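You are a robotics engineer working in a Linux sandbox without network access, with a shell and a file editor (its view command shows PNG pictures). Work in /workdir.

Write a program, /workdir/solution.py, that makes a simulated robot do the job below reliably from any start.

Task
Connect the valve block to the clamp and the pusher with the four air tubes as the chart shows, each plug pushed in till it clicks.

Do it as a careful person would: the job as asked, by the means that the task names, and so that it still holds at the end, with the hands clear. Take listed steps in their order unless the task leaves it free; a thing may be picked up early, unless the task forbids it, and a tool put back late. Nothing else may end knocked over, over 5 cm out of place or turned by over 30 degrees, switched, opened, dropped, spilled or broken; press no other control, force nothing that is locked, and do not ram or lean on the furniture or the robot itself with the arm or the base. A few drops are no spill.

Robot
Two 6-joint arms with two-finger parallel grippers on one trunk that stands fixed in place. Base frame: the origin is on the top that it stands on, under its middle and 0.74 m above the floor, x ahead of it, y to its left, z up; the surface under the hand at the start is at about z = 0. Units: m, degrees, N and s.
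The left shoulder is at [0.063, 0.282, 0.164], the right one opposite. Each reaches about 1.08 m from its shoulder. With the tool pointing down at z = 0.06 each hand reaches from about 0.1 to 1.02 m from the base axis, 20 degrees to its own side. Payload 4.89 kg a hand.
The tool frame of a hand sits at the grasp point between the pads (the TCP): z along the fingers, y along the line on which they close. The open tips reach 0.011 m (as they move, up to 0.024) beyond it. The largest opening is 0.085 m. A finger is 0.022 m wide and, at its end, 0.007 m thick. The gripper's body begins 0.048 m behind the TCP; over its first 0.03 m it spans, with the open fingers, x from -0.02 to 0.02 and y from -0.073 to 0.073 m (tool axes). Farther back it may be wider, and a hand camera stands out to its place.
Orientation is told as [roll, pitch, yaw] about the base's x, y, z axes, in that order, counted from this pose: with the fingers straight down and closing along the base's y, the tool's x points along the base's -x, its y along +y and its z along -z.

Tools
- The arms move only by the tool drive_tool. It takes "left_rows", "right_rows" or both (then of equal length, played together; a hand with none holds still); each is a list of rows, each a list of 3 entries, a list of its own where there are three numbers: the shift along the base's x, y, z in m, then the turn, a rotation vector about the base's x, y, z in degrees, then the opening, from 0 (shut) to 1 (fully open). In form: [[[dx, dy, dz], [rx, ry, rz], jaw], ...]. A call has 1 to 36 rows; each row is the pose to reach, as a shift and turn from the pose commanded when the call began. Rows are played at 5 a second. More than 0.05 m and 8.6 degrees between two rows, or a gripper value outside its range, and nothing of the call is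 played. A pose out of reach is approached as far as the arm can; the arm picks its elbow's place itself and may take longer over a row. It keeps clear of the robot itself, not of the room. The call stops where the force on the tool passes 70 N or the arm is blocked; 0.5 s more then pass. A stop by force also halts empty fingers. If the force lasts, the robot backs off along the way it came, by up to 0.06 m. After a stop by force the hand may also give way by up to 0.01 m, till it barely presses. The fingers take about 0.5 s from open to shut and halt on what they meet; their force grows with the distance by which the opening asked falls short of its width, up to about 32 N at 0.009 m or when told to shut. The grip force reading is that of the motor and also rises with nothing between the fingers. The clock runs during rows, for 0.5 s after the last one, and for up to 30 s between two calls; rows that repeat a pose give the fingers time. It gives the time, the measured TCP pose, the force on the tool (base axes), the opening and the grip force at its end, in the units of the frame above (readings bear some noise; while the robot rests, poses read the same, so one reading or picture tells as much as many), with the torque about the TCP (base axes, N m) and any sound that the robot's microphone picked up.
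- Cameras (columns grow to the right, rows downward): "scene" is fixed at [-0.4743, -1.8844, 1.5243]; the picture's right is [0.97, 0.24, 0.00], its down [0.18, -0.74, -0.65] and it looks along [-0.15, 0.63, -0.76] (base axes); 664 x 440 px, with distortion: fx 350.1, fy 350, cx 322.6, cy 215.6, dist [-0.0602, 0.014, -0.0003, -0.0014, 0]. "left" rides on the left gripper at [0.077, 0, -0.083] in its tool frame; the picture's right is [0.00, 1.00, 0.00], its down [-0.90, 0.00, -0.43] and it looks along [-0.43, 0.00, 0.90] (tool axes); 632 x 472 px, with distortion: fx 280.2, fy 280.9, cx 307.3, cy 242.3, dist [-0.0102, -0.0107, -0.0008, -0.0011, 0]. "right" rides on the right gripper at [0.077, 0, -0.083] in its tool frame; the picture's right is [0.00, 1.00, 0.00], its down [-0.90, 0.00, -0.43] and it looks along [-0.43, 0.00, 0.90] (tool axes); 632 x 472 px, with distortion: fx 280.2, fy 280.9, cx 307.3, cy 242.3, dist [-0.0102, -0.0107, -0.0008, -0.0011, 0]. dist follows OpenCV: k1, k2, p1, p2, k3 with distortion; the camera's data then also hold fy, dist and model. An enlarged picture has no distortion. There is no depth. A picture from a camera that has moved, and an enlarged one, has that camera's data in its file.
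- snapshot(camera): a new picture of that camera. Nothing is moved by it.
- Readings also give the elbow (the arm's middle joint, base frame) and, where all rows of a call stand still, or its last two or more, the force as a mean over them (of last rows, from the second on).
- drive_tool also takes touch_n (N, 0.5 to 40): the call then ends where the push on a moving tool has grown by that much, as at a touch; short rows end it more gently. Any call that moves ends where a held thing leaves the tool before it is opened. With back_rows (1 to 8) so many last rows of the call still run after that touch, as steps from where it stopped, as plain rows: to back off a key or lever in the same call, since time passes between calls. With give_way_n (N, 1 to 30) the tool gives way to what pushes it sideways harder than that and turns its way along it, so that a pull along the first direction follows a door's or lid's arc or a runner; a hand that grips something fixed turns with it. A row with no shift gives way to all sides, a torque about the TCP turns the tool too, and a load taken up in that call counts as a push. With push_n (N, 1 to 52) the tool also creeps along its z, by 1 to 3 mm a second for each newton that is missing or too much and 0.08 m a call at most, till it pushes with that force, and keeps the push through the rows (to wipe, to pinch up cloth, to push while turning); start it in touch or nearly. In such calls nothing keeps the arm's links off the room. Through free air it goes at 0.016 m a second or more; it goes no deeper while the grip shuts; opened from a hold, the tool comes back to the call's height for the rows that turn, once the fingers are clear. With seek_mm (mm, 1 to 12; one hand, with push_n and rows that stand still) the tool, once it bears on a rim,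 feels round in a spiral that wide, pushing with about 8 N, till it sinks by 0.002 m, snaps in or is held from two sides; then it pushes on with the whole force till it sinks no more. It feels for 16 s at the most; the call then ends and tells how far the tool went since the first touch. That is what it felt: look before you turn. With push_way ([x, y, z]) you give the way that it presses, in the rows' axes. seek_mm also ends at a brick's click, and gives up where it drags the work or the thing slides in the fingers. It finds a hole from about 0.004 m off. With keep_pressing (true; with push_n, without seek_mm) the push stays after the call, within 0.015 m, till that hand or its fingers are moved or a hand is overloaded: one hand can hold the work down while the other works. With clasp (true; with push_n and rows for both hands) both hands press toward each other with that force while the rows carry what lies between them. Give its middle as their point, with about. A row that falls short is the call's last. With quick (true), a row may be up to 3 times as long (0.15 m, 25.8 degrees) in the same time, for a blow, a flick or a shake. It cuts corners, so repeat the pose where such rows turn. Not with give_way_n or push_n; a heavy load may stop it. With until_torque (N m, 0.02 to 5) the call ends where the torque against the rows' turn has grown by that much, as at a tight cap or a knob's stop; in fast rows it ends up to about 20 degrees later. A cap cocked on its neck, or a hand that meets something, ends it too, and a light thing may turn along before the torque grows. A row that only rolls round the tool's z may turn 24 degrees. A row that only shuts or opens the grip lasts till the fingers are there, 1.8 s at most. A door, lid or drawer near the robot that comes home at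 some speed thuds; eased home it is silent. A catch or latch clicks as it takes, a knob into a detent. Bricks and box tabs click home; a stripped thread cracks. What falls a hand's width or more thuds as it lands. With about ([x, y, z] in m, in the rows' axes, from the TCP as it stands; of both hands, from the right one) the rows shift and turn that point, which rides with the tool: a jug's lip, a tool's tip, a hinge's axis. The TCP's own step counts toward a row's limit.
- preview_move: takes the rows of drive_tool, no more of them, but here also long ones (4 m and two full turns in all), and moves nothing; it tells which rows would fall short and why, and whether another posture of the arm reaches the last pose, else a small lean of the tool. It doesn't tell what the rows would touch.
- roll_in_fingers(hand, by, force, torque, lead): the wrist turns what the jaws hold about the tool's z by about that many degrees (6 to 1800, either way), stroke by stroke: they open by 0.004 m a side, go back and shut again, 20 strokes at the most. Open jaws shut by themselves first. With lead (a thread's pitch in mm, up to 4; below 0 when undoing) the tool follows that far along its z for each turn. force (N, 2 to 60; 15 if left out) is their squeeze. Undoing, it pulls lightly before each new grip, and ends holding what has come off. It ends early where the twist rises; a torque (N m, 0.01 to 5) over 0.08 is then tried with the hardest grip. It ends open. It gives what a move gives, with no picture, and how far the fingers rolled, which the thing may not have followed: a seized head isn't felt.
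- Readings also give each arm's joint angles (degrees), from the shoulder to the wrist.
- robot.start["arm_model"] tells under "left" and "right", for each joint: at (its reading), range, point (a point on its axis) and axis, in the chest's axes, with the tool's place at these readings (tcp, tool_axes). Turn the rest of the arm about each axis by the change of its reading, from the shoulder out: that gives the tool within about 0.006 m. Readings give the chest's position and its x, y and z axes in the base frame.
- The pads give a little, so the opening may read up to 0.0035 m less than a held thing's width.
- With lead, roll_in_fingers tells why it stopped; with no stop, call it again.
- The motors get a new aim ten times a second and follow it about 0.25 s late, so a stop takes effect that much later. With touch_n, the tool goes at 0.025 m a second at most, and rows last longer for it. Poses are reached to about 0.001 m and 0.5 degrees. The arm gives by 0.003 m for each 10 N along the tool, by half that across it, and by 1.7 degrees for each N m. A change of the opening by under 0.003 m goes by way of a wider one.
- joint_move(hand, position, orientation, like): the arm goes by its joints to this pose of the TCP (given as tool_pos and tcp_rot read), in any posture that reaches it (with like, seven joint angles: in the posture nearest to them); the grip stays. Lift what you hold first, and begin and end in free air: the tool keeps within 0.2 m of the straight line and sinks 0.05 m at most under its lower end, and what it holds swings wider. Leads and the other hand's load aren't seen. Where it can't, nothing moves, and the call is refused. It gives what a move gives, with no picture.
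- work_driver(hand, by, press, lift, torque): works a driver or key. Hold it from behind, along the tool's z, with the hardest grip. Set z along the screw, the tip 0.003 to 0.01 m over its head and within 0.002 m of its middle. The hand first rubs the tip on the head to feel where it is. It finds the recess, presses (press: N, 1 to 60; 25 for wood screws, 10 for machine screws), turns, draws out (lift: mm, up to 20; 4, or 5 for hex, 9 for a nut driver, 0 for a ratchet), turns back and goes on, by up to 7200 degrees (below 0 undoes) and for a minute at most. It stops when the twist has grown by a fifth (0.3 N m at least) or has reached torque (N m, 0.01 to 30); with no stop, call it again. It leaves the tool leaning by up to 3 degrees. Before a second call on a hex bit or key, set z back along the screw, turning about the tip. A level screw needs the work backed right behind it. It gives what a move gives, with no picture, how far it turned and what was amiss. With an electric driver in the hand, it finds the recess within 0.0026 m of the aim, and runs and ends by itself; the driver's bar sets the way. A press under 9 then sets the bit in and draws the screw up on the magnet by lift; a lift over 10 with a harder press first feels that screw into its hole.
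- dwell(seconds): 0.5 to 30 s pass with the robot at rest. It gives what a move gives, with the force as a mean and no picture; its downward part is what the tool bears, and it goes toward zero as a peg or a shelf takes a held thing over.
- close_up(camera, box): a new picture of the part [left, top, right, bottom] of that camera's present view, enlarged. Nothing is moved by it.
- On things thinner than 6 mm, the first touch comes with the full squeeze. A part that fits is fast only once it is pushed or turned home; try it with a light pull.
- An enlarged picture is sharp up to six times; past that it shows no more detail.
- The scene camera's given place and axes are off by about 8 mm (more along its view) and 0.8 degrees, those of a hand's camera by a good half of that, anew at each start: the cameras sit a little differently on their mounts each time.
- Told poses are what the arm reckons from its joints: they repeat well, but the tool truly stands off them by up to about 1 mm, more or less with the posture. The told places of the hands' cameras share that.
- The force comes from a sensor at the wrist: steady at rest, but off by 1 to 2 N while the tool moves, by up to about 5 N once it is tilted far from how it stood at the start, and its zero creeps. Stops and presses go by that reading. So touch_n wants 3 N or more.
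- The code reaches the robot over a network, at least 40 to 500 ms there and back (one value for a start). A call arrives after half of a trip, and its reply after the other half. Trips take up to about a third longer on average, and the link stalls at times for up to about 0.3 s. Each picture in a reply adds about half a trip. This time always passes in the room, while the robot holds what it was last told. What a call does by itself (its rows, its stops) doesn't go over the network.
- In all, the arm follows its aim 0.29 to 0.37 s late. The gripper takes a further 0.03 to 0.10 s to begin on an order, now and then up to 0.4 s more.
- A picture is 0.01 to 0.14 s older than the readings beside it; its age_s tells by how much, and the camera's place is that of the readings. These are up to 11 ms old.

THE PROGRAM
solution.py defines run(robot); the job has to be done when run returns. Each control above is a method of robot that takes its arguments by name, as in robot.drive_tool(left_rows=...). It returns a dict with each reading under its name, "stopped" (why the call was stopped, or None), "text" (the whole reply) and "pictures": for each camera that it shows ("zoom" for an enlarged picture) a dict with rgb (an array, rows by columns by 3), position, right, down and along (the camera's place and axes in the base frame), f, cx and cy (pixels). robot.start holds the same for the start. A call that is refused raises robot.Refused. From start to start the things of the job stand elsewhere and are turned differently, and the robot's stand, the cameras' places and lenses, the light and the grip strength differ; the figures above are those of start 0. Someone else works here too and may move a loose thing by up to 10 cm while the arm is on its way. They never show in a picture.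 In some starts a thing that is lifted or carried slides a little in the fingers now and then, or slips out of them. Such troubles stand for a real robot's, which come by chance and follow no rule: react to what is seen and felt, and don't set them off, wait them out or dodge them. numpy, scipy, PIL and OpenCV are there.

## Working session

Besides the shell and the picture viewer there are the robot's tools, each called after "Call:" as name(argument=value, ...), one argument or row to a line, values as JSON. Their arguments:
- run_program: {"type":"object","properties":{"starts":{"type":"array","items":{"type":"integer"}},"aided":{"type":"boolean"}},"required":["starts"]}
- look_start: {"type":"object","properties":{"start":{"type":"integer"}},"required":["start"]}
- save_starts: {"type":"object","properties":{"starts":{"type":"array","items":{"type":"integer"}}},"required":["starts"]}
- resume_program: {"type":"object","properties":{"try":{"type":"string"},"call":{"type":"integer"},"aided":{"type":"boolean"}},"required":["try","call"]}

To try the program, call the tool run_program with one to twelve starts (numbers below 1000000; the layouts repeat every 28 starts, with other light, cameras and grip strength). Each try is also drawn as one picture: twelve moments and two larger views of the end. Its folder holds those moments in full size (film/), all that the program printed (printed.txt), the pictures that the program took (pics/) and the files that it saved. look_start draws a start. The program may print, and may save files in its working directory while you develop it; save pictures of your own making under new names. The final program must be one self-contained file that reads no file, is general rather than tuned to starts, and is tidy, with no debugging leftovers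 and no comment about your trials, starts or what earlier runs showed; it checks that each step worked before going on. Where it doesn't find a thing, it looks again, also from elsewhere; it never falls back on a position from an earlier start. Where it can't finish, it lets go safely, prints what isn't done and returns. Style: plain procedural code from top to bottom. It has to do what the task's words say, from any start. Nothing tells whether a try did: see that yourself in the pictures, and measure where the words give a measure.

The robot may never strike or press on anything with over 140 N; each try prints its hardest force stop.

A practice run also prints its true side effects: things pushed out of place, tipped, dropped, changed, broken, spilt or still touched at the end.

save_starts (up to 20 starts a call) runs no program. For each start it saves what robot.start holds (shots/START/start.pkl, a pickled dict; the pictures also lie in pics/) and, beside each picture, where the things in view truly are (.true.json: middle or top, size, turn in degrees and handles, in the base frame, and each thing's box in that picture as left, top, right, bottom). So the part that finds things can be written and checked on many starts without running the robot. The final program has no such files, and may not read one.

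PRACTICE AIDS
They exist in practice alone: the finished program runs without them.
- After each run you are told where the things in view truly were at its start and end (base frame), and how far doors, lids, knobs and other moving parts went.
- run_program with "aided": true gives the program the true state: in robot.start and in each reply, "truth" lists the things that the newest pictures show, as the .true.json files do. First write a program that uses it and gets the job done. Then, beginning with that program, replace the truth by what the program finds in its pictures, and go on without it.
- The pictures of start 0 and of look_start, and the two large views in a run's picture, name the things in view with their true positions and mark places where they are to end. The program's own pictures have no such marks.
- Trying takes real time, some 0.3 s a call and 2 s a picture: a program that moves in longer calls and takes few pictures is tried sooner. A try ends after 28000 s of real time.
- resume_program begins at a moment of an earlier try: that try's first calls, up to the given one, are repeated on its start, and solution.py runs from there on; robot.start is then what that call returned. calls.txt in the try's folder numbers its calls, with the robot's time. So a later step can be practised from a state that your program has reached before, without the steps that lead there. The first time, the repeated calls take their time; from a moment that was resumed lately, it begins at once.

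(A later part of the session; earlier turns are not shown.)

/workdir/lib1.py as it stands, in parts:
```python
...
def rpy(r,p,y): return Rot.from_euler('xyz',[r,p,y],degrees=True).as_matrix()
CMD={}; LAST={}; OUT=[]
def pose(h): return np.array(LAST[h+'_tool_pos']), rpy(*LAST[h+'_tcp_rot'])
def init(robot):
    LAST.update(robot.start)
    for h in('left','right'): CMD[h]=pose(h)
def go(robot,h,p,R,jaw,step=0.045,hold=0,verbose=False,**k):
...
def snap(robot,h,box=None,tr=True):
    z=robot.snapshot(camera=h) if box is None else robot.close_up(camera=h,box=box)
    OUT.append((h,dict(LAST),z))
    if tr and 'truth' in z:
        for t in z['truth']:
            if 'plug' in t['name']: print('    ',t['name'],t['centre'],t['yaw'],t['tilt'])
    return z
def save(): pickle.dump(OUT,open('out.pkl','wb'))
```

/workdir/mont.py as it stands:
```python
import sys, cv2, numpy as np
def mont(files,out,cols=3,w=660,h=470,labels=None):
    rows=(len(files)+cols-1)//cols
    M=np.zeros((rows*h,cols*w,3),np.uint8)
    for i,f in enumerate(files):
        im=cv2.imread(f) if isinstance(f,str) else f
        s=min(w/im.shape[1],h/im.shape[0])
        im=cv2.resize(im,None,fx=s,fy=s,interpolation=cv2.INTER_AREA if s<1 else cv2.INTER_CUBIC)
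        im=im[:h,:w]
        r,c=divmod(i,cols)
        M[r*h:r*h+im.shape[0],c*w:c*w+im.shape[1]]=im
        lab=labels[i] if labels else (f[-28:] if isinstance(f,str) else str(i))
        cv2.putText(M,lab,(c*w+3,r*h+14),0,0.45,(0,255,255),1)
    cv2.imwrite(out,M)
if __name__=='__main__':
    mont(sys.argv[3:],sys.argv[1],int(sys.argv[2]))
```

```bash
cd /workdir; head -c 3500 runs/006_start0/printed.txt; ls runs/006_start0/pics/*.png | tail -n +4 > tmp/l; python3 mont.py tmp/a.png 3 $(head -6 tmp/l)
```

```text
l [0.36 0.12 0.22] -> [0.3599, 0.1202, 0.2199] [0.0, 0.2, 60.0] F [0.1, 0.6, -0.2] T [-0.08, 0.03, -0.02] 0.0851 0.0 2.6 {'stopped': None}
r [ 0.2931 -0.1971  0.0995] -> [0.2925, -0.1969, 0.0993] [0.1, -15.1, -17.7] F [-0.1, 0.3, 0.7] T [-0.03, 0.01, 0.03] 0.0385 0.2 5.1 {'stopped': None}
r [ 0.2931 -0.1971  0.0275] -> [0.2928, -0.1967, 0.0277] [0.0, -15.0, -17.7] F [0.3, 0.2, 0.8] T [-0.03, 0.06, 0.04] 0.0385 0.1 6.7 {'stopped': None}
     blue tube plug [0.328, -0.067, 0.007] -62.0 90
     blue tube plug [0.247, -0.35, 0.007] -108.0 90
     blue tube plug [0.296, -0.198, 0.007] -108.0 90
     black tube plug [0.305, -0.145, 0.007] -93.0 90
     black tube plug [0.322, 0.009, 0.007] -97.0 90
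r [ 0.2931 -0.1971  0.0045] -> [0.2929, -0.1966, 0.0248] [0.0, -15.0, -17.7] F [-0.2, 0.5, 1.3] T [-0.09, 0.0, 0.03] 0.0385 0.1 8.5 {'stopped': "stopped in row 4 (right hand): the force on the tool changed by as much as was asked; the commanded pose now lies on the row's line, as far along as the tool got", 'stopped in row 4 (right hand)': "the force on the tool changed by as much as was asked; the commanded pose now lies on the row's line, as far along as the tool got"}
time_s: 8.5
left_tool_pos: [0.3599, 0.1203, 0.2198]
left_tcp_rot: [-0.1, 0.0, 60.0]
left_contact_force: [0.0, 0.3, 0.2]
left_torque: [-0.03, 0.0, -0.03]
left_finger_gap: 0.0851
left_finger_force: 0.1
left_joint angles: [26.6, -9.6, 0.0, 117.6, 108.1, 90.0, 86.5]
left_elbow: [-0.0061, 0.445, 0.5829]
right_tool_pos: [0.2929, -0.1966, 0.0248]
right_tcp_rot: [0.0, -15.0, -17.7]
right_contact_force: [-0.2, 0.5, 1.3]
right_torque: [-0.09, 0.0, 0.03]
right_finger_gap: 0.0385
right_finger_force: 0.1
right_joint angles: [27.7, -1.5, 0.0, 154.4, 163.5, 100.6, 44.4]
right_elbow: [0.047, -0.419, 0.5891]
right joints allow a turn about the tool's z of: [130.0, -220.0]
chest position: [-0.0002, 0.0001, 0.1639]
chest axes: [[1.0, 0.0, 0.0], [0.0, 1.0, 0.0], [0.0, 0.0, 1.0]]
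stopped in row 4 (right hand): the force on the tool changed by as much as was asked; the commanded pose now lies on the row's line, as far along as the tool got
r [ 0.2929 -0.1966  0.0448] -> [0.2925, -0.1969, 0.0447] [0.0, -15.0, -18.3] F [-0.2, 0.5, 0.0] T [-0.07, -0.03, 0.01] 0.0 25.9 10.4 {'stopped': None}
r [ 0.2929 -0.1966  0.0448] -> [0.2925, -0.1969, 0.0446] [0.0, -15.0, -18.3] F [-0.3, -0.1, 0.2] T [0.01, -0.02, 0.04] 0.0381 0.1 12.7 {'stopped': None}
r [ 0.2929 -0.1966  0.0328] -> [0.2927, -0.1967, 0.0331] [0.0, -15.0, -18.3] F [0.0, 0.4, 0.6] T [-0.05, 0.03, 0.03] 0.0381 0.0 13.9 {'stopped': None}
r [ 0.2929 -0.1966  0.0328] -> [0.2932, -0.1964, 0.0362] [0.1, -15.1, -18.3] F [-1.4, -0.8, 9.8] T [-0.08, 0.11, 0.01] 0.0115 31.9 16.0 {'stopped': None}
     blue tube plug [0.328, -0.067, 0.007] -62.0 90
     blue tube plug [0.247, -0.35, 0.007] -108.0 90
     blue tube plug [0.297, -0.198, 0.007] -109.0 90
     black tube plug [0.305, -0.145, 0.007] -93.0 90
     black tube plug [0.322, 0.009, 0.007] -97.0 90
r [ 0.2929 -0.1966  0.0748] -> [0.2924, -0.1971, 0.0456] [0.0, -15.0, -18.3] F [0.1, 0.4, 0.7] T [-0.05, 0.04, 0.03] 0.0 26.1 17.8 {'stopped': 'stopped in row 4 (right hand): the held thing left the tool; the commanded pose is now the measured one', 'stopped in row 4 (right hand)': 'the held thing left the tool; the commanded pose is now the measured one'}
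     blue tube plug [0.328, -0.067, 0.007] -62.0 90
     blue tube plug [0.247, -0.35, 0.007] -108.0 90
     blue tube plug [0.298, -0.194, 0.007] -105.0 90
   
```

View /workdir/tmp/a.png

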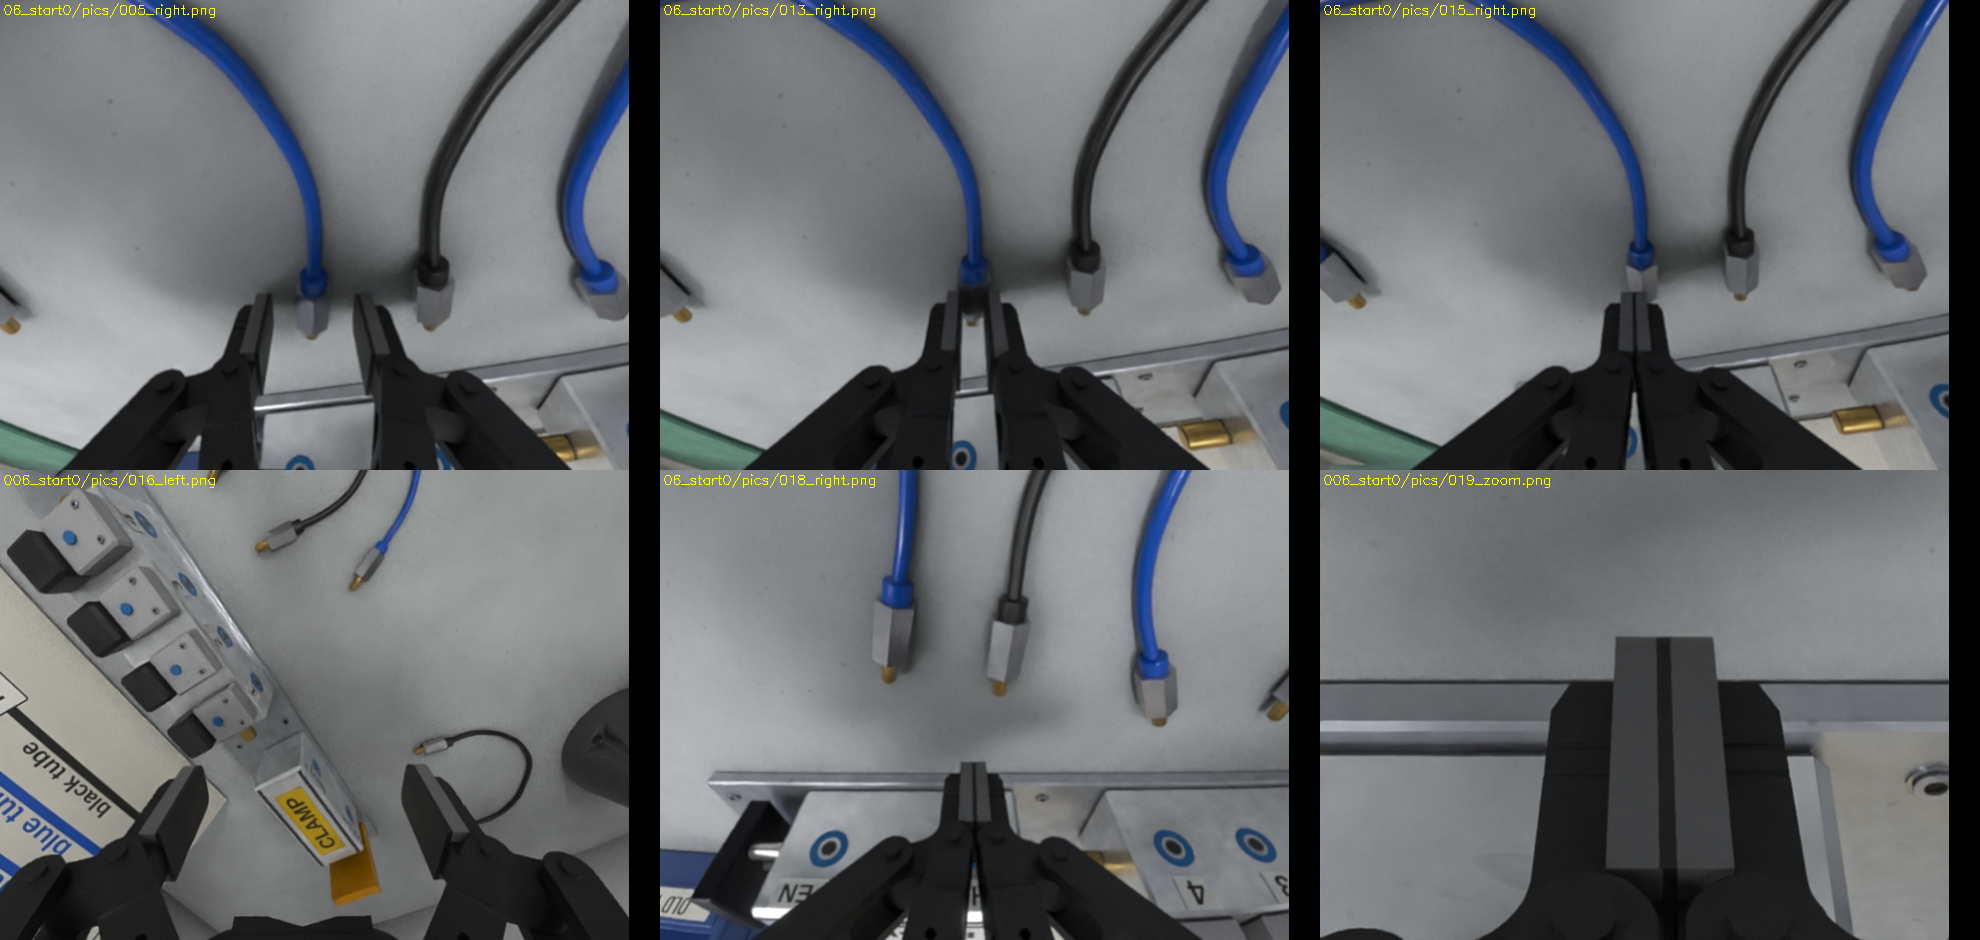

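```bash
cd /workdir; cat lib1.py > solution.py; cat >> solution.py <<'E'
def run(robot):
    init(robot)
    go(robot,'left',[0.33,0.0,0.12],rpy(0,0,-75),1)
    h='right'
    c=np.array([0.296,-0.198,0.0075]); yaw=-18; pit=-10
    d=rpy(0,0,yaw)@[1,0,0]
    R=rpy(0,pit,yaw)
    tz=R@[0,0,-1]
    hexc=c-d*0.002
    g=hexc-d*0.002-tz*(0.0265-0.0075)/-tz[2]
    go(robot,h,g+[0,0,0.08],R,0.4)
    go(robot,h,g,R,0.4,step=0.02,hold=1)
    go(robot,h,g,R,0.,hold=4); snap(robot,h)
    go(robot,h,g+[0,0,0.05],R,0.,step=0.01,hold=1); snap(robot,h);snap(robot,'left')
    off=R.T@(c+d*0.0235-g)
    R2=rpy(0,pit,0)
    S=np.array([0.4056,-0.1596,0.050])
    p=S-R2@off
    go(robot,h,p-[0.02,0,0],R2,0.,step=0.02,hold=1); snap(robot,h);snap(robot,h,[227,250,387,370]);snap(robot,'left')
    go(robot,h,p-[0.003,0,0],R2,0.,step=0.01,hold=1); snap(robot,h,[227,250,387,370]);snap(robot,'left')
    for k in range(8):
        go(robot,h,p+[0.002*k+0.002,0,0],R2,0.,step=0.001,hold=2)
        if LAST[h+'_contact_force'][0]<-30: break
    snap(robot,h);snap(robot,'left')
    save()
E
```

```text
(no output)
```

Call:
run_program(
  starts=[0],
  aided=true,
)

```text
start 0: the program ran to its end; ended at 35 s after 25 calls; force stops 0; side effects: plug tb blue1 b is still touched; picture: runs/007_start0/film.png
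truly, at the start (base frame, m): blue air tube middle [0.222, -0.033, 0.006]; blue tube plug middle [0.328, -0.067, 0.007], turned -62.0 degrees; blue tube plug middle [0.263, 0.073, 0.007], turned -66.0 degrees; blue air tube middle [0.194, -0.249, 0.003]; blue tube plug middle [0.247, -0.35, 0.007], turned -108.0 degrees; blue tube plug middle [0.296, -0.198, 0.007], turned -108.0 degrees; black air tube middle [0.214, 0.389, 0.003]; black tube plug middle [0.279, 0.296, 0.007], turned -101.0 degrees; black air tube middle [0.233, -0.06, 0.003]; black tube plug middle [0.305, -0.145, 0.007], turned -93.0 degrees; black tube plug middle [0.322, 0.009, 0.007], turned -97.0 degrees; tubing chart middle [0.66, 0.028, 0.133], turned -87.0 degrees
truly, at the end (base frame, m): blue air tube middle [0.222, -0.033, 0.006]; blue tube plug middle [0.328, -0.067, 0.007], turned -62.0 degrees; blue tube plug middle [0.263, 0.073, 0.007], turned -66.0 degrees; blue air tube middle [0.267, -0.223, 0.023]; blue tube plug middle [0.249, -0.357, 0.008], turned -151.0 degrees; blue tube plug middle [0.394, -0.16, 0.05], turned -90.0 degrees; black air tube middle [0.233, -0.06, 0.003]; black tube plug middle [0.305, -0.145, 0.007], turned -93.0 degrees; black tube plug middle [0.322, 0.009, 0.007], turned -97.0 degrees; tubing chart middle [0.66, 0.028, 0.133], turned -87.0 degrees; parts bin middle [0.65, -0.45, 0.063], turned -93.0 degrees
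pped': None}
     blue tube plug [0.328, -0.067, 0.007] -62.0 90
     blue tube plug [0.263, 0.073, 0.007] -66.0 90
     blue tube plug [0.248, -0.357, 0.008] -145.0 90
     blue tube plug [0.38, -0.159, 0.05] -90.0 90
     black tube plug [0.305, -0.145, 0.007] -93.0 90
     black tube plug [0.322, 0.009, 0.007] -97.0 90
     blue tube plug [0.328, -0.067, 0.007] -62.0 90
     blue tube plug [0.263, 0.073, 0.007] -66.0 90
     blue tube plug [0.248, -0.357, 0.008] -145.0 90
     blue tube plug [0.38, -0.159, 0.05] -90.0 90
     black tube plug [0.305, -0.145, 0.007] -93.0 90
     black tube plug [0.322, 0.009, 0.007] -97.0 90
r [ 0.3767 -0.1596  0.069 ] -> [0.3758, -0.1602, 0.0693] [-0.2, -9.8, 0.0] F [-2.2, -2.1, 0.2] T [-0.11, 0.03, -0.06] 0.0168 31.7 20.5 {'stopped': None}
r [ 0.3787 -0.1596  0.069 ] -> [0.3777, -0.1603, 0.0695] [-0.2, -9.7, 0.1] F [-5.0, -2.1, 1.1] T [-0.02, 0.04, -0.03] 0.0168 31.2 22.4 {'stopped': None}
r [ 0.3807 -0.1596  0.069 ] -> [0.3796, -0.1601, 0.0692] [-0.2, -9.7, 0.0] F [-4.8, -2.5, 1.1] T [-0.08, 0.0, -0.06] 0.0168 32.0 24.3 {'stopped': None}
r [ 0.3827 -0.1596  0.069 ] -> [0.3809, -0.1603, 0.0693] [-0.2, -9.8, -0.1] F [-7.6, -1.5, 1.3] T [-0.1, 0.04, -0.04] 0.0168 30.9 26.3 {'stopped': None}
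r [ 0.3847 -0.1596  0.069 ] -> [0.3814, -0.1603, 0.0694] [-0.3, -9.7, -0.1] F [-10.1, -2.4, 2.2] T [-0.12, 0.03, -0.07] 0.0168 31.3 28.1 {'stopped': None}
r [ 0.3867 -0.1596  0.069 ] -> [0.3824, -0.1603, 0.0694] [-0.4, -9.5, -0.1] F [-14.0, -4.1, 3.5] T [-0.1, 0.13, -0.1] 0.0168 32.5 30.0 {'stopped': None}
r [ 0.3887 -0.1596  0.069 ] -> [0.3853, -0.1602, 0.0694] [-0.3, -9.6, -0.1] F [-9.6, -3.3, 2.3] T [-0.1, 0.17, -0.07] 0.0168 31.1 31.9 {'stopped': None, 'heard': 'snap'}
r [ 0.3907 -0.1596  0.069 ] -> [0.3863, -0.1601, 0.0695] [-0.4, -9.5, -0.1] F [-14.1, -4.4, 3.7] T [-0.1, 0.12, -0.06] 0.0168 31.9 33.9 {'stopped': None}
     blue tube plug [0.328, -0.067, 0.007] -62.0 90
     blue tube plug [0.263, 0.073, 0.007] -66.0 90
     blue tube plug [0.249, -0.357, 0.008] -151.0 90
     blue tube plug [0.394, -0.16, 0.05] -90.0 90
     black tube plug [0.305, -0.145, 0.007] -93.0 90
     black tube plug [0.322, 0.009, 0.007] -97.0 90
     blue tube plug [0.328, -0.067, 0.007] -62.0 90
     blue tube plug [0.263, 0.073, 0.007] -66.0 90
     blue tube plug [0.249, -0.357, 0.008] -151.0 90
     blue tube plug [0.394, -0.16, 0.05] -90.0 90
     black tube plug [0.305, -0.145, 0.007] -93.0 90
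     black tube plug [0.322, 0.009, 0.007] -97.0 90
```

```bash
cd /workdir; grep -v "^   " runs/007_start0/printed.txt | head -7; ls runs/007_start0/pics/*.png | tail -n +4 > tmp/l; python3 mont.py tmp/a.png 3 $(tail -9 tmp/l)
```

```text
l [0.33 0.   0.12] -> [0.3297, 0.0, 0.1203] [0.2, 0.0, -75.1] F [-0.3, 0.5, 0.1] T [-0.05, -0.03, 0.0] 0.0851 0.0 3.0 {'stopped': None}
r [ 0.289  -0.1957  0.1065] -> [0.2883, -0.196, 0.1067] [0.0, -10.0, -17.9] F [0.2, 0.7, 0.5] T [-0.09, 0.04, 0.01] 0.0343 0.0 5.5 {'stopped': None}
r [ 0.289  -0.1957  0.0265] -> [0.2886, -0.1958, 0.0266] [-0.1, -10.0, -17.8] F [-0.1, 0.2, 0.5] T [-0.03, 0.01, 0.03] 0.0343 0.1 7.4 {'stopped': None}
r [ 0.289  -0.1957  0.0265] -> [0.2886, -0.1958, 0.0266] [-0.1, -10.0, -17.8] F [-0.3, 0.2, 0.4] T [-0.04, -0.02, 0.02] 0.0168 32.1 9.5 {'stopped': None}
r [ 0.289  -0.1957  0.0765] -> [0.2887, -0.1959, 0.0769] [-0.1, -10.0, -17.8] F [-0.3, 0.2, 0.1] T [-0.02, -0.03, 0.02] 0.0168 32.0 11.9 {'stopped': None}
r [ 0.3547 -0.1596  0.069 ] -> [0.355, -0.1596, 0.0691] [-0.1, -9.9, 0.2] F [-0.2, 0.2, -0.1] T [-0.03, 0.0, 0.01] 0.0168 31.5 14.6 {'stopped': None}
r [ 0.3717 -0.1596  0.069 ] -> [0.3714, -0.1596, 0.069] [-0.1, -9.9, 0.2] F [-0.1, -0.5, -0.2] T [0.07, -0.02, 0.04] 0.0168 31.5 17.3 {'stopped': None}
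```

View /workdir/tmp/a.png

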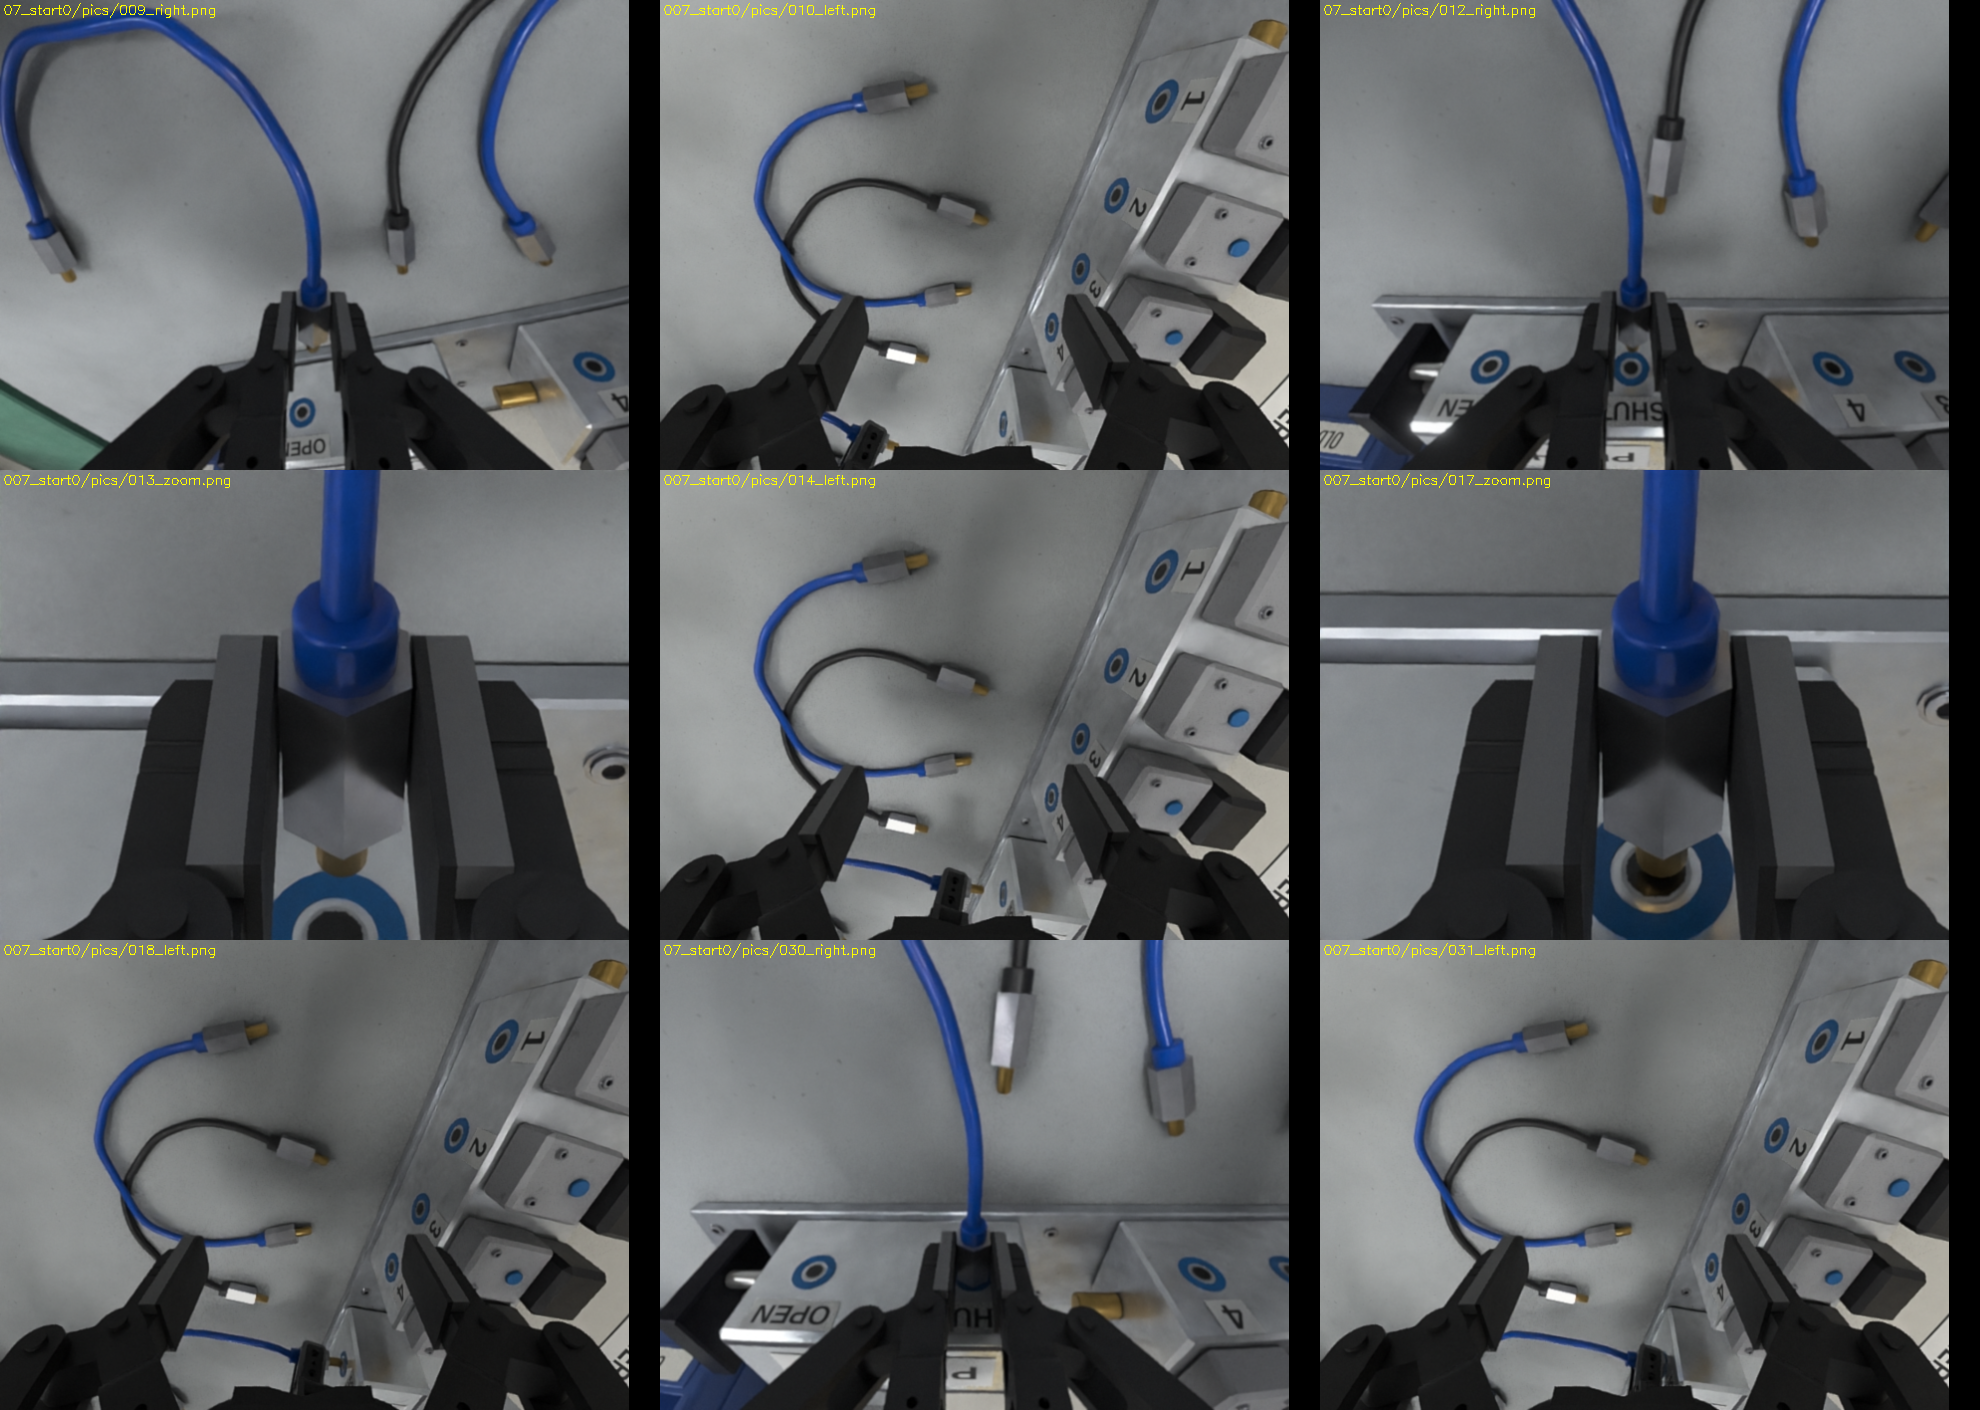

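```bash
cd /workdir; cat >> lib1.py <<'E'
def go2(robot,T,jaw=1,hold=1):
    n=1;D={}
    for h,(p,R) in T.items():
        p0,Rr=CMD[h]; d=np.array(p)-p0; w=Rot.from_matrix(R@Rr.T).as_rotvec(degrees=True); D[h]=(d,w)
        n=int(max(n,np.ceil(np.linalg.norm(d)/0.045),np.ceil(np.linalg.norm(w)/8)))
    k={h+'_rows':[[list(d*min(1,i/n)),list(w*min(1,i/n)),jaw] for i in range(1,n+1+hold)] for h,(d,w) in D.items()}
    r=robot.drive_tool(**k); LAST.update(r)
    for h,(p,R) in T.items():
        CMD[h]=(np.array(p,float),R)
        e=np.linalg.norm(pose(h)[0]-p)
        if e>0.003 or r['stopped']: print('short',h,p,pose(h)[0],r['stopped'])
E
cat lib1.py > solution.py; cat >> solution.py <<'E'
def run(robot):
    init(robot)
    def both(p,a):
        go2(robot,{'left':([p[0],p[1],p[2]],rpy(a[0],a[1],a[2])),'right':([p[0],-p[1],p[2]],rpy(-a[0],a[1],-a[2]))})
        snap(robot,'left',tr=False);snap(robot,'right',tr=False)
    both([0.36,0.2,0.30],(0,0,0))
    both([0.33,0.17,0.24],(0,20,0))
    both([0.29,0.15,0.24],(0,-10,0))
    both([0.30,0.15,0.17],(0,-20,0))
    both([0.32,0.17,0.19],(0,-10,-35))
    both([0.32,0.20,0.19],(0,-10,25))
    save()
E
```

```text
(no output)
```

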